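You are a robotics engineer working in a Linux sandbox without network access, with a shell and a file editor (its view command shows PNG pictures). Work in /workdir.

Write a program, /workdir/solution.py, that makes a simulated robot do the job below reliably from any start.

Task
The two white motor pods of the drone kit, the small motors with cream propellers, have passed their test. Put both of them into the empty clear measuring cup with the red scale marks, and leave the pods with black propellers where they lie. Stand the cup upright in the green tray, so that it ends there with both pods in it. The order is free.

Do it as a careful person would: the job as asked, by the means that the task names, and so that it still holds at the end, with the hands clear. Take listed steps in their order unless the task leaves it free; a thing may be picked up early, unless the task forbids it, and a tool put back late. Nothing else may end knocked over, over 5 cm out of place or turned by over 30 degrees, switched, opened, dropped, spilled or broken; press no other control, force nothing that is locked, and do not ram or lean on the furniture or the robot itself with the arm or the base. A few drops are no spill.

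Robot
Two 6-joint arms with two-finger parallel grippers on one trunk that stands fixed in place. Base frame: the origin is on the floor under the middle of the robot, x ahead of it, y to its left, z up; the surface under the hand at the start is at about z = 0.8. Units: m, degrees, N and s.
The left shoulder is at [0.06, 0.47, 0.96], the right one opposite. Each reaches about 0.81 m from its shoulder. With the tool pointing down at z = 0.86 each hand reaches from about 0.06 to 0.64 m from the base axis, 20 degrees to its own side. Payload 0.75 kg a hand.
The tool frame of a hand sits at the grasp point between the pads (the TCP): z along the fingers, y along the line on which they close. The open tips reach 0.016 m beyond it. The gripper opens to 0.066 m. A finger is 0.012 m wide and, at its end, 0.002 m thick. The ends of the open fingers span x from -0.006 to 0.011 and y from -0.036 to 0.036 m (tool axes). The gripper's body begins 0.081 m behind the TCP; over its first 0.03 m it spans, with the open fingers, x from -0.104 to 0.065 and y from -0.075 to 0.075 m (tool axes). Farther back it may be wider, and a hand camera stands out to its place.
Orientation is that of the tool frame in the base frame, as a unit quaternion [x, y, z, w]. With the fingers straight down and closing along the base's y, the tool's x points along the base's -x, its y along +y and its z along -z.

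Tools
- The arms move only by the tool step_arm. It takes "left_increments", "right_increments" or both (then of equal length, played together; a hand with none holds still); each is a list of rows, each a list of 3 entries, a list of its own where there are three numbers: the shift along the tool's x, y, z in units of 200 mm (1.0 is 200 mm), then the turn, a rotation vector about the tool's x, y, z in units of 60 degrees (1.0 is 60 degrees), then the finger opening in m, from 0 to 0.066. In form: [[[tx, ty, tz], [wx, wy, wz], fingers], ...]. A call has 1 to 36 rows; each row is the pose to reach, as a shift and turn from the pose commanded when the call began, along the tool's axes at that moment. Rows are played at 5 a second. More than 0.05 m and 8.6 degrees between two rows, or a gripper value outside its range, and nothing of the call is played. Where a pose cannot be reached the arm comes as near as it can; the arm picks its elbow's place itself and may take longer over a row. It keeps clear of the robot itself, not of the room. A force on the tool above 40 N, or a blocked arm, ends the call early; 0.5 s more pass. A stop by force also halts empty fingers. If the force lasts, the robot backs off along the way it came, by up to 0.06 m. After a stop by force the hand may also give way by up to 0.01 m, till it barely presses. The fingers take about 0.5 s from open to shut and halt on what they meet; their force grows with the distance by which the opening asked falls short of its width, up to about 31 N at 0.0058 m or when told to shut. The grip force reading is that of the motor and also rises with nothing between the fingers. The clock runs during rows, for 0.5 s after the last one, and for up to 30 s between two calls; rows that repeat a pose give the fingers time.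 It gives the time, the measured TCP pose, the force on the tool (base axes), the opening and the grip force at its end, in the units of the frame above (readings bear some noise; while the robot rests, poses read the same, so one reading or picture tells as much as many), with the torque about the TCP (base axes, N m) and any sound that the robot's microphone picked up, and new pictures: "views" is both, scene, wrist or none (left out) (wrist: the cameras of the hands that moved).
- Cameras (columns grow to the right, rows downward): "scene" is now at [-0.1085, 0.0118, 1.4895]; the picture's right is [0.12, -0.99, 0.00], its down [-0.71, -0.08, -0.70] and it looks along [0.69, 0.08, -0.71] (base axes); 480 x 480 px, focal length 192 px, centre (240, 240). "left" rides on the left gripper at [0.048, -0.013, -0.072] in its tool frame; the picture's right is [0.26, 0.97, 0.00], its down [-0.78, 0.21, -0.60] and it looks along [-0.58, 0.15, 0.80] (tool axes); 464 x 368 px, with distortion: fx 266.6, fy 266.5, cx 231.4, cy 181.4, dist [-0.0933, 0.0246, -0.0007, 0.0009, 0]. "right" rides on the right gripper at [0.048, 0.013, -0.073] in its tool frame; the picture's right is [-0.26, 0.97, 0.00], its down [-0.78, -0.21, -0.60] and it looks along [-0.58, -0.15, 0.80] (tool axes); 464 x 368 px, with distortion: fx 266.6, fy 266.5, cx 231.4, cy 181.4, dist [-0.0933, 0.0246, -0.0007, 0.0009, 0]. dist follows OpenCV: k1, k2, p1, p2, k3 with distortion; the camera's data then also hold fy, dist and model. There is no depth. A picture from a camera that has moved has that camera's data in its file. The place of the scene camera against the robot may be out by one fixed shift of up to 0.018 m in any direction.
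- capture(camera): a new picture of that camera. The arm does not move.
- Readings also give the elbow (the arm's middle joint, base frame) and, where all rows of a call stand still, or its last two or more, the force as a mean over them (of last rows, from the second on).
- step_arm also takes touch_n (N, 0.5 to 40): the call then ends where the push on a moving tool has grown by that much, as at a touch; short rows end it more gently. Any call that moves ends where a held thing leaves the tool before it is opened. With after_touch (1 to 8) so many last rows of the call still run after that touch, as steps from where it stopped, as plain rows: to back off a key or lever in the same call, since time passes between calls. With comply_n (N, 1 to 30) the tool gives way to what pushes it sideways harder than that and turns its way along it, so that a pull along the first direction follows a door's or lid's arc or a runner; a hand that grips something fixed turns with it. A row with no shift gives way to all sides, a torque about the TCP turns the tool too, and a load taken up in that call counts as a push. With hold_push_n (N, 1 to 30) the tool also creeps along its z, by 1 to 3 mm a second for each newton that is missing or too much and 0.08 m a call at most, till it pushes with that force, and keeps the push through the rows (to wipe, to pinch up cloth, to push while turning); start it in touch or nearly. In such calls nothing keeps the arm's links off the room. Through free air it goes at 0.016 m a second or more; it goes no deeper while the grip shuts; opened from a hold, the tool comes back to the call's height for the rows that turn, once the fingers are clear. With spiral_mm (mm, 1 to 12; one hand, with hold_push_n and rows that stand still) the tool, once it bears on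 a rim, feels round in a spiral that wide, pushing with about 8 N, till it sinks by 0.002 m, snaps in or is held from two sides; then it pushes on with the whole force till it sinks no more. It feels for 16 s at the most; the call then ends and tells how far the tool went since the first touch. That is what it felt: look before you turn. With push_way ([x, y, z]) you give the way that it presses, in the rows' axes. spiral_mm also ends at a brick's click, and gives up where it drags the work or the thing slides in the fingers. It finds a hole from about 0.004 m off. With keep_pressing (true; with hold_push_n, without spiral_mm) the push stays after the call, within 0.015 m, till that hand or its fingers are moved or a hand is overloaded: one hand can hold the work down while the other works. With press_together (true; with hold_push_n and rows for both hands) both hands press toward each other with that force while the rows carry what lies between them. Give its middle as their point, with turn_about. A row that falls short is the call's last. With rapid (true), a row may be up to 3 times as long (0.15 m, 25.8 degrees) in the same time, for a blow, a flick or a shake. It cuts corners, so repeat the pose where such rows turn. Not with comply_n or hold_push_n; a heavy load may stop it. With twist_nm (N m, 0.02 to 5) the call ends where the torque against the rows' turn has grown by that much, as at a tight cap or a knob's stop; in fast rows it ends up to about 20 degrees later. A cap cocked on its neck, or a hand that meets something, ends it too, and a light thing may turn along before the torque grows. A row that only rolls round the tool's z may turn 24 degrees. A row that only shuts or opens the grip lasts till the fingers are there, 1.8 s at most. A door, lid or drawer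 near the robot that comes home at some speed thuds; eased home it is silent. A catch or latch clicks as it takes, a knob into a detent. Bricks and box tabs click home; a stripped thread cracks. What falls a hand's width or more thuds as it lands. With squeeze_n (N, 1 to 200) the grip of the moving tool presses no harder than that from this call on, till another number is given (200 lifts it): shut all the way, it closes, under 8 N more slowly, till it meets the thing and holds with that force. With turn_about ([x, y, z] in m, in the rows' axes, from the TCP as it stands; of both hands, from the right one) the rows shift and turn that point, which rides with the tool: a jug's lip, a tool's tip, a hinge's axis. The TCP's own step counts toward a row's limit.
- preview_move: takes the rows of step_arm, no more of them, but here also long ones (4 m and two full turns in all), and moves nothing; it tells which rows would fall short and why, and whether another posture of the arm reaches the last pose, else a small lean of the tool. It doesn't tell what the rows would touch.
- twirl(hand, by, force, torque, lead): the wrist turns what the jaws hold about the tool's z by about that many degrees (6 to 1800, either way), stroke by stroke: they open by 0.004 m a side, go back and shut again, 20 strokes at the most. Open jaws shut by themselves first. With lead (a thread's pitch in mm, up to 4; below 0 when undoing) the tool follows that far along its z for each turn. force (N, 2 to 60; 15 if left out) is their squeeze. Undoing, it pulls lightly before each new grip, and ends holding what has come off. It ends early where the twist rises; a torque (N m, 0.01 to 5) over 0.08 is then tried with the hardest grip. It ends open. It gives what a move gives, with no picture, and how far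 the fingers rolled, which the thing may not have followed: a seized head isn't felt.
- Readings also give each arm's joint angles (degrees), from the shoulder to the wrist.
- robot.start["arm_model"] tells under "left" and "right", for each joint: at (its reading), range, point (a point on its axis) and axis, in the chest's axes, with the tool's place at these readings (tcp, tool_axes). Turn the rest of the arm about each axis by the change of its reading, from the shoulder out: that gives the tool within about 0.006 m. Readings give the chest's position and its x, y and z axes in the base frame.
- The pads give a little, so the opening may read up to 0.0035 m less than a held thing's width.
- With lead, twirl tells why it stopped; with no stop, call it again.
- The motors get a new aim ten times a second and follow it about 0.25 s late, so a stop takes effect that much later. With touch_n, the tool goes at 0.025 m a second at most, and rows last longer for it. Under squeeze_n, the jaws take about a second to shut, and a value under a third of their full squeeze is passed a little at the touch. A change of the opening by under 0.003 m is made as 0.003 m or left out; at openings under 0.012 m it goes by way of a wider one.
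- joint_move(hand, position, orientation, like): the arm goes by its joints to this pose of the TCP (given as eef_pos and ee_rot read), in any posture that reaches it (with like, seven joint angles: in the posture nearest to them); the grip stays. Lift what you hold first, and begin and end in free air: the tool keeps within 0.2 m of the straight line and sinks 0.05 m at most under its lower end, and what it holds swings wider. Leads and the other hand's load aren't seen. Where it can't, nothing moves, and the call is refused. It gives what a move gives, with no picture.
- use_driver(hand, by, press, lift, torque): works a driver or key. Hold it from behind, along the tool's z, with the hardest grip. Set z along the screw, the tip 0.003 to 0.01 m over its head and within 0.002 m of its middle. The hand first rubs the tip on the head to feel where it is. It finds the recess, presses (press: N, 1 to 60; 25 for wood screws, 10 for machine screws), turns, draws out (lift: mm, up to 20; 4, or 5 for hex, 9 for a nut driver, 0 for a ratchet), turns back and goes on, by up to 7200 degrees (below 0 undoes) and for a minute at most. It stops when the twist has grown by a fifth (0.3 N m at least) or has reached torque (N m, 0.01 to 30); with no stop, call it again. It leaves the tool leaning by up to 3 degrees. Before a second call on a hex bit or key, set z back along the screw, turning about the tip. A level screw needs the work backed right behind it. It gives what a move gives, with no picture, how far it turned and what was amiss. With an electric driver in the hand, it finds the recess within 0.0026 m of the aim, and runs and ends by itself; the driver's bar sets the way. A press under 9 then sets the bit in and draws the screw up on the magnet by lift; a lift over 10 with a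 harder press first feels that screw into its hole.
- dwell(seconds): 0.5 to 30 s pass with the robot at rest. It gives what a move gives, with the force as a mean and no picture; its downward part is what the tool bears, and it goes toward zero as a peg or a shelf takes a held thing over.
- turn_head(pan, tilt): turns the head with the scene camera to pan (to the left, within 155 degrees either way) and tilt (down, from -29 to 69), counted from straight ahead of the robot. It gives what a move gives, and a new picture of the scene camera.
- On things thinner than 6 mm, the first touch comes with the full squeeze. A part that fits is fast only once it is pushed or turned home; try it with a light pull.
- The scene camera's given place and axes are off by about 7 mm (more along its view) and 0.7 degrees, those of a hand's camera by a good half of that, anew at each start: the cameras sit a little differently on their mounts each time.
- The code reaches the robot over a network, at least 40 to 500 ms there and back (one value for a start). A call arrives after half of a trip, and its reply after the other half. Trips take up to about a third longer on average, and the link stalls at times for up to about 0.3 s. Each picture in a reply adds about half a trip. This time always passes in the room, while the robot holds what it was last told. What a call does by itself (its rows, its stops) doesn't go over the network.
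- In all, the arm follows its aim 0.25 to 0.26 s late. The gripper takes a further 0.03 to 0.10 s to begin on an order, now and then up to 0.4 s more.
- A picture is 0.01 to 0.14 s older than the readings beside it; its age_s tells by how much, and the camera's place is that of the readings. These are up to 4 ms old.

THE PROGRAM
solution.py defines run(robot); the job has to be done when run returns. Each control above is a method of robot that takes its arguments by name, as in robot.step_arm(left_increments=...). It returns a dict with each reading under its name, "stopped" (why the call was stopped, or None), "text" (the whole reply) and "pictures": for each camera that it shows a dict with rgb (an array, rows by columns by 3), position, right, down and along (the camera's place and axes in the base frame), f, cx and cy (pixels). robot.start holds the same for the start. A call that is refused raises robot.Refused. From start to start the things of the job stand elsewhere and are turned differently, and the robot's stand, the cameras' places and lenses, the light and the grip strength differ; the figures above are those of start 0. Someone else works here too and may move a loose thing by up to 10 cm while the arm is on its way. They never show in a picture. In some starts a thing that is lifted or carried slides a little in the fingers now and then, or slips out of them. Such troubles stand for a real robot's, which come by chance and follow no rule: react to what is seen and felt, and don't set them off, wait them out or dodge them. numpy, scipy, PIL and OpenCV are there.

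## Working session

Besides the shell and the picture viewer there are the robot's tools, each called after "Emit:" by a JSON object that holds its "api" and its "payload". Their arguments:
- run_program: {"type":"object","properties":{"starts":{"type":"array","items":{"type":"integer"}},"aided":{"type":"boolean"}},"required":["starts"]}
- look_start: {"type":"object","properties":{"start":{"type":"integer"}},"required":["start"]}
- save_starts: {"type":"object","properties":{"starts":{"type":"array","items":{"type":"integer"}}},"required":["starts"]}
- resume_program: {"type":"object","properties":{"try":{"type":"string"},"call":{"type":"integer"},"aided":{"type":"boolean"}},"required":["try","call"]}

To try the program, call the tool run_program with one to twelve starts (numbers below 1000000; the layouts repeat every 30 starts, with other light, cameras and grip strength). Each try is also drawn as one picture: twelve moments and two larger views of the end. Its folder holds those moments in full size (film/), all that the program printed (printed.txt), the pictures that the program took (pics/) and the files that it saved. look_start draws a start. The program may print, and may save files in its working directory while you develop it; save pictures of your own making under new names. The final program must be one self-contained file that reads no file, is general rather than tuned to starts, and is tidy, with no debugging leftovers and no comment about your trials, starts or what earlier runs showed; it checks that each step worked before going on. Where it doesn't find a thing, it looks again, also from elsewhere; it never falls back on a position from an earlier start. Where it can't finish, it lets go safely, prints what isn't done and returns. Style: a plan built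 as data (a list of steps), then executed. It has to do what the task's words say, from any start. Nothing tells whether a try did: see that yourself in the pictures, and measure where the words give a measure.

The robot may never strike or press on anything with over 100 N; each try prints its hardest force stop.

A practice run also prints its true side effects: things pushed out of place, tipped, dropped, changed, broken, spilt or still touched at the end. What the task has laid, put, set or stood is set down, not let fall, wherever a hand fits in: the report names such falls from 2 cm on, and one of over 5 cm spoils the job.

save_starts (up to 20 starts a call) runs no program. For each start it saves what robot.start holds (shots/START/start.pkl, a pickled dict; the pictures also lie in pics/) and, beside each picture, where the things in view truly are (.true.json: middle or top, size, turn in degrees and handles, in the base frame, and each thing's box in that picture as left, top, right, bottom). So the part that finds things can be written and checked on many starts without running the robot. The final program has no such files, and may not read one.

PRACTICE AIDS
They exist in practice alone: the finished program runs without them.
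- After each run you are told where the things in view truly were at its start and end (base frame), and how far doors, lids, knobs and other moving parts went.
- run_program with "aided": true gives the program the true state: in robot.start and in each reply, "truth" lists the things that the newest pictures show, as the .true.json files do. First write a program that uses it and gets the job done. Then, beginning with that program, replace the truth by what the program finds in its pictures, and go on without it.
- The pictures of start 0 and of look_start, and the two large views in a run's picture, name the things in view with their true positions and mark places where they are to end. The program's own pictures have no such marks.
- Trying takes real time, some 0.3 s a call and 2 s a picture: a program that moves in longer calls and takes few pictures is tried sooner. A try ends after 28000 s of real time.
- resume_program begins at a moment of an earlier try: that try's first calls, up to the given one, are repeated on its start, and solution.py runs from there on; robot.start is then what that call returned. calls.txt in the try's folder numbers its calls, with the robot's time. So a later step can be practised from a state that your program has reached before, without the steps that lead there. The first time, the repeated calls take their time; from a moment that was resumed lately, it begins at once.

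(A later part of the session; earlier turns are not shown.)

```bash
cd /workdir; cat src/c_arms.py src/c_hand.py
```

```text
# ---------------------------------------------------------------- arms

CRUISE = 0.135


def joint_play(q):
    """How far each soft joint rests from its aim after moving up (first row) or down (second row)."""
    upper, fore = np.sin(np.radians([q[1] + 11.2, q[1] + q[2]]))
    return np.array([[-0.17, -1.1 + 0.4 * upper + 1.25 * fore, -0.15, -0.2, -0.25, -0.29],
                     [0.17, -0.1 + 1.55 * upper + 1.85 * fore, 1.0, 0.15, 0.3, 0.25]])


def between(start, end, shares):
    """Poses on the straight way from one pose to another."""
    shares = np.asarray(shares, float)[:, None]
    return start[0] + shares * (end[0] - start[0]), spin(shares * spin_of(end[1] @ start[1].T)) @ start[1]


class Arm:
    """One arm with its gripper and camera; poses are true poses as far as the camera has learned them."""

    def __init__(self, robot, side):
        self.robot, self.side, self.eye = robot, side, Eye(side, robot.start)
        self.take(robot.start)
        self.aim, self.opening = None, min(self.width, WIDE_OPEN)
        self.way, self.learned = np.zeros(6, int), np.zeros((2, 6))
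        self.load, self.least_width = np.zeros((0, 4)), None
        self.barred, self.adrift = [], False

    def take(self, reply):
        axes = Rotation.from_quat(reply[self.side + "_ee_rot"]).as_matrix()
        self.q = inverse(self.side, np.array(reply[self.side + "_eef_pos"]), axes)
        self.width, self.squeeze = reply[self.side + "_grip_width"], reply[self.side + "_finger_force"]
        self.stopped, self.fell_short = reply.get("stopped"), "out of reach" in reply.get("text", "")

    @property
    def pose(self):
        return self.eye.tool_pose(self.q)

    def anchor(self):
        """Command the present posture outright, so that later rows start from a known aim."""
        aim = self.q - joint_play(self.q).mean(0)
        place, axes = forward(self.side, aim)
        self.take(self.robot.joint_move(hand=self.side, position=place.tolist(), like=np.insert(aim, 2, 0).tolist(),
                                        orientation=Rotation.from_matrix(axes).as_quat().tolist()))
        self.aim, self.adrift = aim, False

    def send(self, aims, **options):
        """Play joint aims as rows of step_arm; False if a call was stopped or fell short."""
        dense = [self.aim]
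        for aim in aims:
            a, b = forward(self.side, dense[-1]), forward(self.side, aim)
            parts = int(max(np.linalg.norm(b[0] - a[0]) / 0.04, angle_between(a[1], b[1]) / 7.0)) + 1
            dense.extend(np.linspace(dense[-1], aim, parts + 1)[1:])
        for first in range(0, len(dense) - 1, 22):
            places, axes = forward(self.side, np.array(dense[first:first + 23]))
            shifts = (places[1:] - places[0]) @ axes[0] / 0.2
            turns = np.degrees(spin_of(axes[0].T @ axes[1:])) / 60
            rows = [[s.tolist(), t.tolist(), float(self.opening)] for s, t in zip(shifts, turns)]
            self.take(self.robot.step_arm(**{self.side + "_increments": rows}, **options))
            self.aim = dense[first + len(rows)]
            if self.stopped:
                self.aim, self.adrift = self.q, True
            elif self.fell_short:
                self.aim, self.adrift = self.q - joint_play(self.q).mean(0), True
                self.barred.append(self.q)
            if self.least_width is not None and self.width < self.least_width:
                self.least_width = None
                raise Slipped("the fingers have closed further")
            if self.stopped or self.fell_short:
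                return False
        return True

    def follow(self, path, free=True, **options):
        """Move through joint readings, aiming past the play of each joint."""
        if self.aim is None:
            self.anchor()
        aims, at, aim, moved = [], self.q, self.aim, np.zeros(6, bool)
        for q in path:
            moves = np.abs(q - at) > 0.05
            self.way = np.where(moves, q < at, self.way).astype(int)
            past = (joint_play(q) + self.learned)[self.way, np.arange(6)]
            if not aims:
                aims.append(np.where(moves, at - past, aim))
            at, aim, moved = np.where(moves, q, at), np.where(moves, q - past, aim), moved | moves
            aims.append(aim)
        if not self.send(aims + [aim] * 2, **options):
            return False
        if free:
            self.learned[self.way, np.arange(6)] += np.where(moved, 0.8 * (self.q - at), 0.0)
            self.learned = np.clip(self.learned, -0.7, 0.7)
        return True

    def persist(self, q, way, **options):
        """Follow way() to q. Friction alone can stop a stretched arm, so go on after a stop while there is headway."""
        nearest, stalls = np.inf, 0
        while not self.follow(way(), **options):
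            left = np.abs(q - self.q).max()
            stalls, nearest = stalls + (left > nearest - 1.0), min(left, nearest)
            if stalls > 2:
                raise Trouble("the arm is held back")

    def ease(self, places, axes, least_elbow=JOINT_LOW[2]):
        """Degrees of room that the joints have at these tool poses; a stretched elbow counts as short of room."""
        q = self.eye.joints_for(places, axes)
        room = np.minimum(joint_room(q), 0.5 * (q[..., 2] - least_elbow))
        for posture in self.barred:
            room = np.minimum(room, np.abs(q - posture).max(-1) - 6)
        return np.where(clear_of_robot(self.side, *forward(self.side, q)), room, -90)

    def load_height(self, places, axes):
        return (axes[..., 2, :] @ self.load[:, :3].T - self.load[:, 3]).min(-1, initial=0.0) + places[..., 2] - TABLE

    def height(self, places, axes):
        """Height over the table of the lowest point of the hand and its load."""
        return np.min([*hand_heights(places, axes, self.opening), self.load_height(places, axes)], 0)

    def travel(self, q, step=0.04):
        """Swing to these joint readings, rising midway as far as needed to keep hand and load above everything."""
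        def way():
            places, _ = forward(self.side, np.linspace(self.q, q, 9))
            length = np.linalg.norm(np.diff(places, axis=0), axis=1).sum()
            shares = np.linspace(0, 1, int(max(length / step, np.abs(q - self.q).max() / (170 * step))) + 2)
            for rise in range(0, 30, 2):
                path = self.q + shares[:, None] * (q - self.q) - rise * np.sin(np.pi * shares)[:, None] * np.eye(6)[1]
                low = self.height(*self.eye.tool_pose(path))
                need = np.minimum(low[0] + 0.4 * length * shares, low[-1] + 0.4 * length * (1 - shares))
                if (low > np.minimum(need, CRUISE) - 0.003).all():
                    break
            return path[1:]
        if self.adrift:
            self.anchor()
        self.persist(q, way)

    def slide(self, pose, step=0.01, **options):
        """Go to a pose in a straight line."""
        def way():
            here = self.pose
            rows = int(max(np.linalg.norm(pose[0] - here[0]) / step, angle_between(pose[1], here[1]) / (300 * step))) + 1
            return self.eye.joints_for(*between(here, pose, np.arange(1, rows + 1) / rows))
        self.persist(self.eye.joints_for(*pose), way, **options)

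    def rise(self, height=CRUISE - 0.03):
        """Lift the hand straight up till it and its load are this high over the table."""
        place, axes = self.pose
        if self.height(place, axes) < height - 0.005:
            self.slide((place + (height - self.height(place, axes)) * UP, axes), 0.015)

    def settle(self, pose, within=0.0008, tries=4):
        """Take out what the soft joints have left of a move."""
        for _ in range(tries):
            here = self.pose
            if np.linalg.norm(pose[0] - here[0]) < within and angle_between(pose[1], here[1]) < 1.0:
                break
            self.slide(pose)
        self.adrift |= bool(np.linalg.norm(pose[0] - self.pose[0]) > 0.003)

    def grip(self, opening, rows=4, **options):
        self.opening = float(np.clip(opening, 0.0, WIDE_OPEN))
        if self.aim is None:
            self.anchor()
        return self.send([self.aim] * rows, **options)

    def let_go(self, opening):
        self.load, self.least_width = np.zeros((0, 4)), None
        self.grip(opening, 5)

    def look(self, learn=False):
        picture = self.robot.capture(camera=self.side)["pictures"][self.side]
        return self.eye.add(picture, self.width, learn and not len(self.load))

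    def hide_load(self, view):
        """Mark what the load covers in the latest view."""
        place, axes = self.pose
        return view.hide(np.c_[place + self.load[:, :3] @ axes.T, self.load[:, 3]])

    def outlooks(self, target, distance, slant):
        """Postures that show a place past the fingers and their load, with the line of sight and the drawback of each."""
        side, tilt, roll, farther = every(np.arange(-60, 61, 20), np.arange(0, 73, 6), np.arange(-165, 166, 15), [0, 0.04, 0.08])
        axes = tool_axes(bearing(self.side, target) + side, tilt, roll)
        offset, mount = self.eye.mount()
        beside = -np.sign(((self.load[:, :3] - offset) @ mount)[:, 0].sum())
        sight = axes @ mount @ unit([0.45 * beside, -0.35 if beside else -0.1, 1.0])
        places = target - (distance + farther)[:, None] * sight - axes @ offset
        q, lean = self.eye.joints_for(places, axes), np.degrees(np.arccos(-sight[:, 2]))
        fine = (self.ease(places, axes) > 8) & (self.height(places, axes) > target[2] - TABLE + 0.075)
        fine &= (lean < 64) & (np.abs(q[:, 3]) < 75) & (q[:, 2] > 40)
        if not fine.any():
            raise Trouble("a place cannot be looked at")
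        strain = 0.0006 * np.abs(q[:, 3]) + 0.02 * np.maximum(50 - q[:, 2], 0) + 0.022 * np.maximum(lean - slant, 0)
        return q[fine], sight[fine], (strain + 5 * farther)[fine]

    def tour(self, target, distance, slant, count):
        """Some of the outlooks, with lines of sight as different as the arm allows, in a handy order."""
        q, sight, strain = self.outlooks(target, distance, slant)
        chosen, apart = [], -sight[:, 2]
        while len(chosen) < count:
            chosen.append(np.argmax(apart - strain))
            apart = np.linalg.norm(sight[:, None] - sight[chosen], axis=-1).min(1)
            apart = np.where(apart < 0.1, apart - 1, apart)
        tour = sorted(q[chosen], key=lambda posture: posture[5])
        return tour[::-1] if abs(tour[-1][5] - self.q[5]) < abs(tour[0][5] - self.q[5]) else tour


# Lower and upper corners, in the tool frame, of the gripper's slide, camera, motor and wrist.
HAND_BOXES = np.array([[[-0.028, -0.077, -0.115], [0.028, 0.077, -0.08]], [[0.02, -0.036, -0.115], [0.068, 0.036, -0.064]],
                       [[-0.105, -0.036, -0.14], [0.0, 0.036, -0.08]], [[-0.04, -0.04, -0.25], [0.04, 0.04, -0.11]]])
STAND_EDGE = np.array([0.16, 0.795])


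def box_distance(gaps):
    return np.linalg.norm(np.maximum(gaps, 0), axis=-1) + np.minimum(gaps.max(-1), 0)


def hand_clearance(local, opening):
    """Rough distance from the gripper of points given in the tool frame (below zero: inside)."""
    x, y, back = local[..., 0], np.abs(local[..., 1]) - opening / 2, TIP - local[..., 2]
    half, inner, outer = (np.interp(back, FINGER[:, 0], FINGER[:, n]) for n in (1, 2, 3))
    gap = box_distance(np.stack([np.maximum(-back, back - 0.1), 0.94 * (np.abs(x) - half),
                                 np.maximum(inner - y, 0.92 * (y - outer))], -1))
    for low, high in HAND_BOXES:
        gap = np.minimum(gap, box_distance(np.maximum(low - local, local - high)))
    return gap


def hand_heights(place, axes, opening):
    """Height over the table of the lowest point of the fingers, and of the rest of the hand."""
    rise = axes[..., 2, :]
    fingers = (rise @ finger_corners(opening).reshape(-1, 3).T).min(-1)
    body = (rise[..., None, None, :] * HAND_BOXES).min(-2).sum(-1).min(-1)
    return place[..., 2] + fingers - TABLE, place[..., 2] + body - TABLE


def clear_of_robot(side, place, axes):
    """Whether the hand keeps off the plate that the arms stand on, and off its own arm's foot."""
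    corners = np.concatenate([np.transpose(every(*box.T)) for box in HAND_BOXES] + [finger_corners(WIDE_OPEN).reshape(-1, 3)])
    points = place[..., None, :] + corners @ flipped(axes)
    off_foot = np.linalg.norm((points - SHOULDER[side])[..., :2], axis=-1) > 0.15
    return ((box_distance(points[..., ::2] - STAND_EDGE) > 0.045) & off_foot).all(-1)
```

View /tmp/a.png

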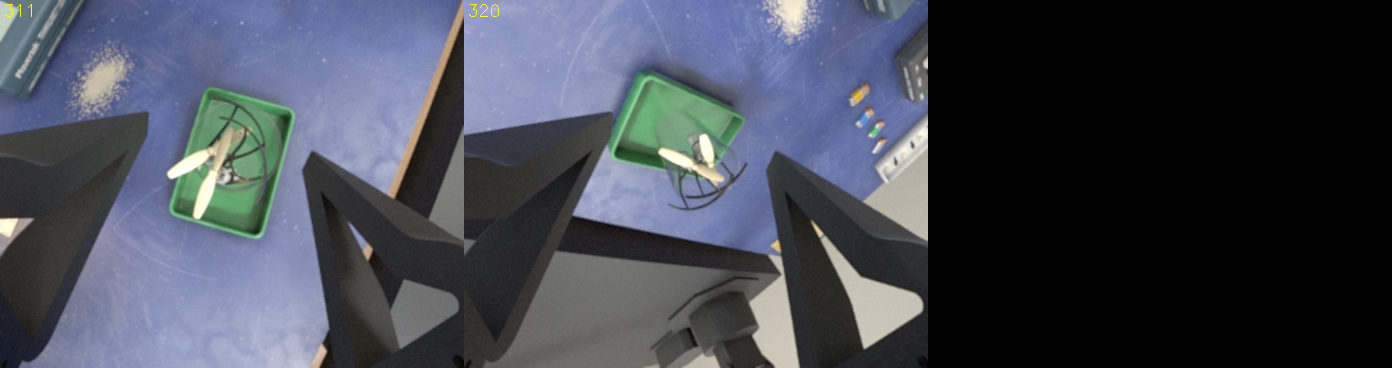

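```bash
cd /workdir; cat src/a_geometry.py src/b_cameras.py
```

```text
import copy
from functools import lru_cache

import cv2
import numpy as np
from scipy import ndimage
from scipy.sparse import coo_matrix
from scipy.spatial import cKDTree
from scipy.spatial.transform import Rotation

TABLE = 0.8
UP = np.array([0.0, 0.0, 1.0])
SHOULDER = {"left": np.array([0.06, 0.47, 0.96]), "right": np.array([0.06, -0.47, 0.96])}
MIRROR = {"left": -1.0, "right": 1.0}
ELBOW_OFFSET, UPPER_ARM, FOREARM, HAND = 0.05955, 0.3, 0.3, 0.19973
WIDE_OPEN = 0.066


class Trouble(Exception):
    """A step of the job could not be done."""


class Slipped(Trouble):
    """What the fingers held may no longer be between them."""


# ---------------------------------------------------------------- geometry

def unit(v):
    v = np.asarray(v, float)
    return v / np.maximum(np.linalg.norm(v, axis=-1, keepdims=True), 1e-12)


def turn(axis, degrees):
    """Rotation matrices about base axis 0, 1 or 2; degrees may be an array."""
    a = np.radians(np.asarray(degrees, float))
    i, j = (axis + 1) % 3, (axis + 2) % 3
    m = np.zeros(a.shape + (3, 3))
    m[..., axis, axis] = 1.0
    m[..., i, i] = m[..., j, j] = np.cos(a)
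    m[..., j, i] = np.sin(a)
    m[..., i, j] = -np.sin(a)
    return m


def spin(vector):
    return Rotation.from_rotvec(vector).as_matrix()


def spin_of(matrix):
    return Rotation.from_matrix(matrix).as_rotvec()


def angle_between(a, b):
    return np.degrees(np.arccos(np.clip((np.sum(a * b, axis=(-1, -2)) - 1) / 2, -1, 1)))


def flipped(m):
    return np.swapaxes(m, -1, -2)


def undone(pose):
    """The pose of the outer frame as seen from the frame with this pose."""
    return -pose[0] @ pose[1], pose[1].T


def every(*choices):
    """All combinations of the choices, as one flat array for each."""
    return [g.ravel() for g in np.meshgrid(*choices, indexing="ij")]


def tool_axes(azimuth, tilt, roll=0.0):
    """Fingers down, leaning by tilt toward azimuth, then rolled about their own axis."""
    return turn(2, azimuth) @ turn(1, 180.0 - np.asarray(tilt, float)) @ turn(2, roll)


def bearing(side, point):
    d = np.asarray(point)[:2] - SHOULDER[side][:2]
    return np.degrees(np.arctan2(d[1], d[0]))


def forward(side, q):
    """Tool place and axes for six joint angles (degrees)."""
    q, s = np.asarray(q, float), MIRROR[side]
    axes = turn(2, s * q[..., 0]) @ turn(1, q[..., 1])
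    place = SHOULDER[side] + axes @ np.array([ELBOW_OFFSET, 0.0, UPPER_ARM])
    axes = axes @ turn(1, q[..., 2])
    place = place + axes[..., 2] * FOREARM
    axes = axes @ turn(2, s * q[..., 3]) @ turn(1, q[..., 4]) @ turn(2, s * q[..., 5])
    return place + axes[..., 2] * HAND, axes


def inverse(side, place, axes):
    """Joint angles for a tool pose; out of reach the elbow comes out straight."""
    s = MIRROR[side]
    w = place - axes[..., 2] * HAND - SHOULDER[side]
    upper, lean = np.hypot(ELBOW_OFFSET, UPPER_ARM), np.arctan2(ELBOW_OFFSET, UPPER_ARM)
    waist, out = np.degrees(np.arctan2(w[..., 1], w[..., 0])), np.hypot(w[..., 0], w[..., 1])
    bend = np.arccos(np.clip((out ** 2 + w[..., 2] ** 2 - upper ** 2 - FOREARM ** 2) / (2 * upper * FOREARM), -1, 1))
    shoulder = np.arctan2(out, w[..., 2]) - np.arctan2(FOREARM * np.sin(bend), upper + FOREARM * np.cos(bend)) - lean
    shoulder, elbow = np.degrees(shoulder), np.degrees(bend + lean)
    m = flipped(turn(2, waist) @ turn(1, shoulder + elbow)) @ axes
    wrist = np.degrees([np.arctan2(m[..., 1, 2], m[..., 0, 2]), np.arccos(np.clip(m[..., 2, 2], -1, 1)),
                        np.arctan2(m[..., 2, 1], -m[..., 2, 0])])
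    return np.stack([s * waist, shoulder, elbow, s * wrist[0], wrist[1], s * wrist[2]], -1)


JOINT_LOW = np.array([-120.0, -60.0, 12.0, -150.0, 4.0, -173.0])
JOINT_HIGH = np.array([120.0, 70.0, 170.0, 150.0, 124.0, 173.0])


def joint_room(q):
    """Degrees left to the nearest joint limit or singular posture."""
    return np.minimum(q - JOINT_LOW, JOINT_HIGH - q).min(-1)


# ---------------------------------------------------------------- cameras

def camera_axes(picture):
    u, _, vt = np.linalg.svd(np.stack([picture["right"], picture["down"], picture["along"]], 1))
    return u @ vt


class View:
    """One picture with its lens and its best known pose."""

    def __init__(self, picture):
        self.rgb = np.ascontiguousarray(picture["rgb"][..., :3]).astype(np.uint8)
        self.focal = np.array([picture["f"], picture.get("fy", picture["f"])], float)
        self.centre = np.array([picture["cx"], picture["cy"]], float)
        self.dist = np.array(picture.get("dist", np.zeros(5)), float)
        self.place, self.axes = np.array(picture["position"], float), camera_axes(picture)
        self.free = np.ones(self.rgb.shape[:2], np.uint8)

    def pixels(self, local):
        depth = np.maximum(local[..., 2], 2e-3)
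        x, y = local[..., 0] / depth, local[..., 1] / depth
        k1, k2, p1, p2 = self.dist[:4].tolist()
        r2 = np.minimum(x * x + y * y, 2.2)
        gain = 1 + r2 * (k1 + r2 * k2)
        (fx, fy), (cx, cy), gain = self.focal.tolist(), self.centre.tolist(), gain + 2 * (p1 * y + p2 * x)
        return np.stack([(x * gain + p2 * r2) * fx + cx, (y * gain + p1 * r2) * fy + cy], -1)

    def project(self, points):
        return self.pixels((points - self.place.astype(points.dtype)) @ self.axes.astype(points.dtype))

    def local_rays(self, uv):
        lens = np.array([[self.focal[0], 0, self.centre[0]], [0, self.focal[1], self.centre[1]], [0, 0, 1]])
        flat = cv2.undistortPointsIter(np.asarray(uv, float).reshape(-1, 1, 2), lens, self.dist, None, None,
                                       (3, 20, 1e-9)).reshape(-1, 2)
        return np.c_[flat, np.ones(len(flat))]

    def on_plane(self, uv, height=TABLE):
        rays = self.local_rays(uv) @ self.axes.T
        return self.place + rays * ((self.place[2] - height) / np.maximum(-rays[:, 2:], 1e-3))

    def sees(self, uv):
        """Whether these pixels are in the picture and not hidden by the fingers."""
        rows, columns = self.free.shape
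        u, v = np.rint(uv[..., 0]).astype(int), np.rint(uv[..., 1]).astype(int)
        inside = (u >= 1) & (v >= 1) & (u < columns - 1) & (v < rows - 1)
        return inside & (self.free[np.clip(v, 0, rows - 1), np.clip(u, 0, columns - 1)] > 0)

    def cover(self, balls, margin):
        """A mask of the pixels behind these balls (x, y, z, radius)."""
        mask = np.zeros(self.free.shape, np.uint8)
        sizes = (balls[:, 3] + margin) * self.focal[0] / np.linalg.norm(balls[:, :3] - self.place, axis=1)
        for (u, v), size in zip(self.project(balls[:, :3]), sizes):
            cv2.circle(mask, (round(u), round(v)), round(size + 0.5), 1, -1)
        return mask

    def hide(self, balls):
        self.free &= 1 - self.cover(balls, 0.003)
        return self


def sample(image, uv):
    """Bilinear lookup at any array of pixels."""
    flat = np.asarray(uv, np.float32).reshape(-1, 2)
    padded = np.zeros((-(-len(flat) // 1024) * 1024, 2), np.float32)
    padded[:len(flat)] = flat
    out = cv2.remap(image, padded.reshape(-1, 1024, 2), None, cv2.INTER_LINEAR, borderMode=cv2.BORDER_REPLICATE)
    return out.reshape((-1,) + image.shape[2:])[:len(flat)].reshape(uv.shape[:-1] + image.shape[2:])


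def table_grid(middle, half, step, height=TABLE):
    g = np.arange(-half, half + step / 2, step)
    x, y = np.meshgrid(middle[0] - g, middle[1] - g, indexing="ij")
    return np.stack([x, y, np.full_like(x, height)], -1)


def table_features(view):
    """Small marks on the table, described as seen from straight above."""
    rise = view.place[2] - TABLE
    step = float(np.clip(rise / 270, 0.0006, 0.0012))
    ahead = view.axes[:2, 2] / max(-view.axes[2, 2], 0.7)
    grid = table_grid(view.place[:2] + 0.5 * rise * ahead, min(1.5 * rise, 0.42), step)
    uv = view.project(grid)
    offset = grid - view.place
    distance = np.linalg.norm(offset, axis=-1)
    usable = view.sees(uv) & (rise > 0.45 * distance) & (offset @ view.axes[:, 2] > 0.3 * distance)
    flat = cv2.remap(view.rgb, uv.astype(np.float32), None, cv2.INTER_CUBIC, borderMode=cv2.BORDER_REPLICATE)
    grey = cv2.cvtColor(flat, cv2.COLOR_RGB2GRAY)
    sift = cv2.SIFT_create(nfeatures=1800, contrastThreshold=0.01)
    found = sift.detect(grey, cv2.erode(usable.astype(np.uint8), np.ones((11, 11))))
    found = list({(round(k.pt[0]), round(k.pt[1])): k for k in found if k.size < 14}.values())
    if len(found) < 10:
        return None
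    for k in found:
        k.angle = 0
    found, looks = sift.compute(grey, found)
    at = np.array([k.pt for k in found]) - 0.25
    spots = grid[0, 0] - step * np.c_[at[:, 1], at[:, 0], np.zeros(len(at))]
    around = sample(cv2.medianBlur(flat, 11), at).astype(float)
    on_mat = around[:, 2] > 1.05 * around[:, :2].max(1)
    return view.local_rays(view.project(spots)), looks, on_mat


class Eye:
    """A hand camera that learns its mount and the arm's joint offsets from what it sees."""

    SPREAD = np.r_[0.01, 0.7, 0.7, 3.0, 3.0, 3.0, [0.003] * 3, np.radians([0.3] * 3), np.radians([0.3] * 2), 0.002]
    WOBBLE = np.r_[[0.0004] * 3, np.radians([0.08] * 3)]

    def __init__(self, side, start):
        self.side = side
        model, picture = start["arm_model"][side], start["pictures"][side]
        place, axes = forward(side, np.delete(model["at"], 2))
        self.mount_place = axes.T @ (np.array(picture["position"]) - place)
        self.mount_axes = axes.T @ camera_axes(picture)
        self.errors = np.zeros(len(self.SPREAD))
        self.views, self.keys, self.pairs = [], [], []

    def mount(self, errors=None):
        errors = self.errors if errors is None else errors
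        return self.mount_place + errors[6:9], spin(errors[9:12]) @ self.mount_axes

    def tool_pose(self, q, errors=None):
        """Where the tool truly is when the joints read q."""
        errors = self.errors if errors is None else errors
        place, axes = forward(self.side, q + errors[:6])
        lean = spin([errors[12], errors[13], 0.0])
        return (place - SHOULDER[self.side]) @ lean.T + SHOULDER[self.side] + errors[14] * UP, lean @ axes

    def joints_for(self, place, axes):
        """The joint readings at which the tool truly has this pose."""
        lean = spin([self.errors[12], self.errors[13], 0.0])
        place = (place - self.errors[14] * UP - SHOULDER[self.side]) @ lean + SHOULDER[self.side]
        return inverse(self.side, place, lean.T @ axes) - self.errors[:6]

    def camera_pose(self, q, errors=None):
        place, axes = self.tool_pose(q, errors)
        offset, mount = self.mount(errors)
        return place + axes @ offset, axes @ mount

    def add(self, picture, opening, learn):
        view = View(picture)
        axes = view.axes @ self.mount_axes.T
        q = inverse(self.side, view.place - axes @ self.mount_place, axes)
        view.q, view.opening, view.correction = q, opening, np.zeros(6)
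        view.place, view.axes = self.camera_pose(q)
        self.mask_fingers(view)
        self.views.append(view)
        if learn:
            self.link(view)
        return view

    def from_tool(self, view):
        """The same view with its pose given in the tool frame."""
        local = copy.copy(view)
        local.place, local.axes = self.mount()
        return local

    def mask_fingers(self, view):
        offset, mount = self.mount()
        for corners in finger_corners(view.opening):
            for a, b in zip(corners, corners[1:]):
                ring = np.concatenate([a, b])
                dense = (ring[:, None] + (ring[None] - ring[:, None])[None] * np.linspace(0, 1, 6)[:, None, None, None])
                local = (dense.reshape(-1, 3) - offset) @ mount
                local = local[local[:, 2] > 0.004]
                if len(local) > 2:
                    uv = np.clip(view.pixels(local), -3000, 3000)
                    cv2.fillConvexPoly(view.free, cv2.convexHull(np.rint(uv).astype(np.int32)), 0)

    def link(self, view):
        """Match the view's table marks with those of the most helpful earlier views."""
        view.marks = table_features(view)
        if view.marks is None:
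            return
        here = self.spots(view)
        near = sorted(self.keys, key=lambda k: np.linalg.norm(np.median(self.spots(k), 0) - np.median(here, 0)))
        for other in near[:7]:
            there = self.spots(other)
            a, b = view.marks[1], other.marks[1]
            cost = (a * a).sum(1)[:, None] + (b * b).sum(1) - 2 * a @ b.T
            apart = (here * here).sum(1)[:, None] + (there * there).sum(1) - 2 * here @ there.T
            cost[apart > (0.06 if len(self.pairs) < 10 else 0.025) ** 2] = 1e9
            two = np.argpartition(cost, 1, axis=1)[:, :2]
            best, second = np.take_along_axis(cost, two, 1).T
            i = np.flatnonzero((best < 0.6 * second) & (best < 320 ** 2))
            if len(i) < 12:
                continue
            _, agree = cv2.findHomography(here[i, :2], there[two[i, 0], :2], cv2.RANSAC, 0.0025)
            if agree is None or agree.sum() < 12:
                continue
            i = i[agree[:, 0] > 0]
            i = i[np.linspace(0, len(i) - 1, min(len(i), 90)).astype(int)]
            j = two[i, 0]
            self.pairs.append((len(self.keys), self.keys.index(other), view.marks[0][i], other.marks[0][j],
                               view.marks[2][i] & other.marks[2][j]))
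        self.keys.append(view)

    @staticmethod
    def spots(view):
        rays = view.marks[0] @ view.axes.T
        return view.place + rays * ((view.place[2] - TABLE) / -rays[:, 2:])

    def calibrate(self):
        """Choose the errors, and a small correction for each view, with which matched marks fall together."""
        if not self.pairs:
            return
        q = np.array([k.q for k in self.keys])
        ends = [np.concatenate([np.full(len(p[2]), p[n]) for p in self.pairs]) for n in (0, 1)]
        rays = [np.concatenate([p[n] for p in self.pairs]) for n in (2, 3)]
        on_mat = np.concatenate([p[4] for p in self.pairs])
        share = np.concatenate([np.full(len(p[2]), min(1.0, 15.0 / len(p[2]))) for p in self.pairs])

        def landing(places, axes, end):
            ray = np.einsum("nij,nj->ni", axes[ends[end]], rays[end])
            slope, rise = ray[:, :2] / np.maximum(-ray[:, 2:], 0.05), places[ends[end], 2:] - TABLE
            return places[ends[end], :2] + slope * rise, slope, rise[:, 0] * np.sqrt(1 + (slope ** 2).sum(1))

        def misfit(a, b):
            gap, parallax = a[0] - b[0], a[1] - b[1]
            way, lever = unit(parallax), np.linalg.norm(parallax, axis=1)
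            noise = 0.00005 + 0.0006 * (a[2] + b[2])
            along = (gap * way).sum(1) - np.where(on_mat, 0.0, 0.002) * lever
            return np.r_[(gap[:, 0] * way[:, 1] - gap[:, 1] * way[:, 0]) / noise,
                         along / np.hypot(noise, lever * np.where(on_mat, 0.0002, 0.02))]

        def shifted(pose, by):
            return pose[0] + by[..., :3], spin(by[..., 3:]) @ pose[1]

        errors, own = self.errors.copy(), np.array([k.correction for k in self.keys])
        rows = np.arange(2 * len(share))
        for width in (30, 10, 4, 2, 1.5, 1.5) if len(self.keys) < 6 else (6, 2, 1.5):
            modelled = self.camera_pose(q, errors)
            pose = shifted(modelled, own)
            a, b = landing(*pose, 0), landing(*pose, 1)
            r = misfit(a, b)
            weight = np.tile(share, 2) / (1 + (r / width) ** 2)
            slope = 0
            for n, nudge in enumerate(np.eye(6) * 1e-6):
                near = shifted(pose, nudge)
                for end, changed in enumerate((misfit(landing(*near, 0), b), misfit(a, landing(*near, 1)))):
                    slope = slope + coo_matrix(((changed - r) * 1e6, (rows, 6 * np.tile(ends[end], 2) + n)),
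                                               shape=(len(r), own.size)).tocsr()
            chain = []
            for nudge in np.diag(self.SPREAD * 1e-3):
                near = self.camera_pose(q, errors + nudge)
                chain.append(np.c_[near[0] - modelled[0], spin_of(near[1] @ flipped(modelled[1]))].ravel() * 1e3)
            chain = np.c_[np.array(chain).T, np.diag(np.tile(self.WOBBLE, len(q)))]
            normal = chain.T @ (slope.T @ slope.multiply(weight[:, None])).toarray() @ chain
            scaled = np.r_[errors / self.SPREAD, (own / self.WOBBLE).ravel()]
            scaled -= np.linalg.solve(normal + np.eye(len(scaled)), chain.T @ (slope.T @ (weight * r)) + scaled)
            errors, own = scaled[:len(errors)] * self.SPREAD, scaled[len(errors):].reshape(-1, 6) * self.WOBBLE
        self.errors = errors
        for view, correction in zip(self.keys, own):
            view.correction = correction
        for view in self.views:
            view.place, view.axes = shifted(self.camera_pose(view.q), view.correction)


# Cross-sections of a finger: distance back from the tip, half width, inner and outer face.
FINGER = np.array([[0.0, 0.006, 0.0, 0.002], [0.048, 0.0235, 0.003, 0.021],
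                   [0.052, 0.025, 0.003, 0.0255], [0.067, 0.031, 0.004, 0.026], [0.097, 0.022, 0.006, 0.027]])
TIP = 0.016


def finger_corners(opening):
    """For each finger and cross-section the four corners, in the tool frame."""
    return np.array([[[[sx * half, side * (opening / 2 + face), TIP - back] for sx in (-1, 1) for face in (inner, outer)]
                      for back, half, inner, outer in FINGER] for side in (-1, 1)])
```

```bash
cd /workdir; cat src/d_cup.py src/f_bench.py
```

```text
# ---------------------------------------------------------------- the cup

CUP_HEIGHT, CUP_FOOT, CUP_RIM, CUP_WALL = 0.08, 0.0238, 0.029, 0.001


def cup_radius(height):
    return CUP_FOOT + (CUP_RIM - CUP_FOOT) * height / CUP_HEIGHT


class Cup:
    """The upright cup: the middle of its foot, and how well it showed there."""

    def __init__(self, place, score):
        self.place, self.score = place, score

    def balls(self):
        height, angle = every(np.linspace(0.004, CUP_HEIGHT - 0.001, 9), np.radians(np.arange(0, 360, 12)))
        radius = cup_radius(height) - 0.001
        return np.c_[self.place + np.c_[radius * np.cos(angle), radius * np.sin(angle), height], np.full(len(height), 0.001)]

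    def shows(self, view):
        """How well one view shows edges, of any kind, close to the cup's; 1 if too little of it is in view to tell."""
        spots = table_grid(self.place, 0.003, 0.0004)[..., :2].reshape(-1, 2)
        step, seen = Outline(view, spots, self.place[2], 0.0).near_edges(96, 0.074)
        stretches = (faint(step, 0.05, 0.9) * seen).reshape(len(spots), -1, 24).mean(2)
        share = np.abs(stretches).mean(1) / np.maximum(seen.mean(1), 0.1)
        return float(share.max()) if seen.mean(1).min() > 0.1 else 1.0


@lru_cache(16)
def bright_and_red(view):
    """Two measures of each pixel, on a log scale: its brightest channel and its red one."""
    rgb = view.rgb.astype(np.float32)
    return cv2.GaussianBlur(np.log(np.dstack([rgb.max(-1), rgb[..., 0]]) + 10), (0, 0), 0.7)


def faint(contrast, least, most):
    """Near 1 for the contrast that a clear wall makes, near 0 for much less or much more."""
    return np.tanh(contrast / least) / (1 + (contrast / most) ** 4)


class Outline:
    """The edges that cups at these spots would have in a view: their contrast, and where they are in sight."""

    def __init__(self, view, spots, floor, reach):
        self.view, self.spots, self.floor = view, spots, floor
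        to_camera, rise = view.place[:2] - spots, view.place[2] - floor
        apart = np.linalg.norm(to_camera, axis=1)[:, None]
        self.facing = np.arctan2(to_camera[:, 1:], to_camera[:, :1])
        self.graze = np.arccos(np.minimum(cup_radius(rise) / np.maximum(apart, 1e-6), 1.0))
        self.margin = np.maximum(reach, 1.3 * np.hypot(apart, rise - 0.04) / view.focal[0])

    def across(self, height, angle, margins):
        """Tones at so many margins outside the wall, and whether all of them are in sight."""
        radius = cup_radius(height) + np.multiply.outer(margins, self.margin)
        x, y = self.spots[:, :1] + radius * np.cos(angle), self.spots[:, 1:] + radius * np.sin(angle)
        uv = self.view.project(np.stack([x, y, self.floor + height + 0 * x], -1))
        return sample(bright_and_red(self.view), uv), self.view.sees(uv).all(0)

    def near_edges(self, count, top):
        """It is darker inside the two sides and the near part of the foot."""
        side, foot = np.linspace(0.006, top, count), np.linspace(-0.85, 0.85, count)
        angle = self.facing + self.graze * np.r_[np.ones(count), -np.ones(count), foot]
        (outside, inside), seen = self.across(np.r_[side, side, 0 * foot], angle, [1.0, -1.0])
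        return (outside - inside)[..., 0], seen & (self.graze > 0.7)

    def far_arc(self, count):
        return self.facing + np.pi + (np.pi - self.graze) * np.linspace(-0.85, 0.85, count)

    def far_foot(self, count):
        """The bottom, seen through the wall, is paler than what lies behind it."""
        (outside, inside), seen = self.across(0.001, self.far_arc(count), [1.3, -1.3])
        return (inside - outside)[..., 1], seen

    def far_rim(self, count):
        """The rim is a pale line."""
        (outside, rim, inside), seen = self.across(CUP_HEIGHT, self.far_arc(count), [1.6, 0.0, -1.6])
        return (rim - (outside + inside) / 2)[..., 1], seen


def cup_score(views, spots, floor, reach, count):
    edges, share = 0.0, 0.0
    for view in views:
        outline = Outline(view, spots, floor, reach)
        for (contrast, seen), least, most in ((outline.near_edges(count, 0.064), 0.07, 0.55),
                                              (outline.far_foot(count), 0.07, 0.55), (outline.far_rim(count), 0.042, 0.3)):
            edges, share = edges + (faint(contrast, least, most) * seen).sum(1), share + seen.sum(1)
    return edges / (share + 1.5 * count)


def refine_cup(views, spot, floor):
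    for step in (0.001, 0.0003):
        spots = table_grid(spot, 3 * step, step)[..., :2].reshape(-1, 2)
        score = cup_score(views, spots, floor, 0.0, 20)
        weight = np.maximum(score - score.max() + 0.03, 0)
        spot = weight @ spots / weight.sum()
    return Cup(np.r_[spot, floor], float(score.max()))


def locate_cup(views, near, half, floor=TABLE):
    """The best place for the cup within a square."""
    spots = table_grid(near, half, 0.003)[..., :2]
    score = cup_score(views, spots.reshape(-1, 2), floor, 0.002, 6).reshape(spots.shape[:2])
    peaks = score == ndimage.maximum_filter(score, 3)
    return max((refine_cup(views, spot, floor) for spot in spots[peaks][np.argsort(-score[peaks])[:8]]),
               key=lambda cup: cup.score)


# ---------------------------------------------------------------- searching the bench

TRAY_SIZE, TRAY_HEIGHT, TRAY_FLOOR = np.array([0.12, 0.085]), 0.022, 0.003


def mosaic(views, grid, measure):
    """Weighted sum over the views of a measure of their pixels at each point of a grid, and the sum of the weights."""
    total, seen = 0.0, 0.0
    for view in views:
        uv, offset = view.project(grid), grid - view.place
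        distance = np.linalg.norm(offset, axis=-1)
        weight = view.sees(uv) * (offset @ view.axes[:, 2] > 0.3 * distance) * (offset[..., 2] / distance) ** 4
        total, seen = total + sample(measure(view).astype(np.float32), uv) * weight, seen + weight
    return total, seen


def small_cream_things(view):
    r, g, b = np.moveaxis(view.rgb.astype(np.float32) + 5, -1, 0)
    small = stands_out(dark_and_pale(view, 1)[..., 1], 13)
    return np.clip(small / 0.6 - 0.4, 0, 1) * (r > b) * (r < 1.5 * g) * (g < 1.1 * r)


def thin_black_things(view):
    return thin_dark_lines(view) * np.clip(2 - view.rgb.max(-1) / 45, 0, 1)


def likely_pod_spots(views, middle, half):
    """Places where thin black and small cream things lie together, likeliest first."""
    grid, promise = table_grid(middle, half, 0.002, TABLE + 0.02), 1.0
    for measure in (thin_black_things, small_cream_things):
        total, seen = (cv2.GaussianBlur(a, (0, 0), 10) for a in mosaic(views, grid, measure))
        promise = promise * total / (seen + 0.1)
    promise = cv2.GaussianBlur(promise, (0, 0), 14)
    peaks = (promise == ndimage.maximum_filter(promise, 41)) & (promise > 0)
    return list(grid[peaks][np.argsort(-promise[peaks])])


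def green_things(view):
    r, g, b = np.moveaxis(view.rgb.astype(np.float32) + 4, -1, 0)
    return np.clip((np.minimum(g / r - 0.1, g / b) - 1.05) / 0.15, 0, 1)


class Tray:
    def __init__(self, place, yaw, score):
        self.place, self.yaw, self.score = place, yaw, score

    def spare(self, cup):
        """Gap between the foot of a cup at this place and the nearest wall (below zero: not inside)."""
        local = (cup - self.place) @ turn(2, self.yaw)
        return (TRAY_SIZE / 2 - 0.003 - np.abs(local[:2])).min() - CUP_FOOT

    def balls(self):
        edge = np.linspace(-0.5, 0.5, 13)
        rim = np.concatenate([np.c_[edge, 0 * edge + side][:, ::order] for side in (-0.5, 0.5) for order in (1, -1)])
        local = np.c_[rim * TRAY_SIZE, np.full(len(rim), TRAY_HEIGHT - 0.002)]
        return np.c_[self.place + local @ turn(2, self.yaw).T, np.full(len(rim), 0.002)]

    def shows(self, view):
        """How well the green in one view agrees with the tray's outline there; 1 if too little of it is in view to tell."""
        grid = table_grid(self.place, 0.12, 0.003, TABLE + TRAY_HEIGHT)
        beyond = [(np.abs((points - self.place) @ turn(2, self.yaw))[..., :2] - TRAY_SIZE / 2).max(-1) for points in
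                  (grid, view.place + (grid - view.place) * (view.place[2] - TABLE) / (view.place[2] - grid[..., 2:]))]
        uv = view.project(grid)
        seen, green = view.sees(uv) & ((grid - view.place) @ view.axes[:, 2] > 0.02), sample(green_things(view), uv) > 0.3
        inside, outside = seen & (beyond[0] < -0.003), seen & (np.minimum(*beyond) > 0.012)
        either = inside.sum() + (green & outside).sum()
        return (green & inside).sum() / either if either > 40 else 1.0


def locate_tray(views, near, half):
    """The best place within a square for a green rectangle of the tray's size with nothing green around it."""
    grid = table_grid(near, half + 0.09, 0.002, TABLE + 0.6 * TRAY_HEIGHT)
    green, seen = mosaic(views, grid, green_things)
    green, seen = green / (seen + 0.02), seen / (seen + 0.02)
    patch, scores, yaws = table_grid(np.zeros(2), 0.09, 0.002), [], np.arange(0, 180, 3)
    for yaw in yaws:
        beyond = (np.abs(patch @ turn(2, yaw))[..., :2] - TRAY_SIZE / 2).max(-1)
        shares = []
        for band in (beyond < 0) & (beyond > -0.02), (beyond > 0) & (beyond < 0.014):
            total, count = (cv2.filter2D(a, -1, band / band.sum())[45:-45, 45:-45] for a in (green, seen))
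            shares.append(total / np.maximum(count, 0.5))
        scores.append(shares[0] - shares[1])
    scores = np.array(scores)
    best = np.unravel_index(scores.argmax(), scores.shape)[0]
    weight = np.maximum(scores[best] - scores.max() + 0.04, 0)
    place = np.average(grid[45:-45, 45:-45].reshape(-1, 3), 0, weight.ravel())
    return Tray(np.r_[place[:2], TABLE], float(yaws[best]), float(scores.max()))
```

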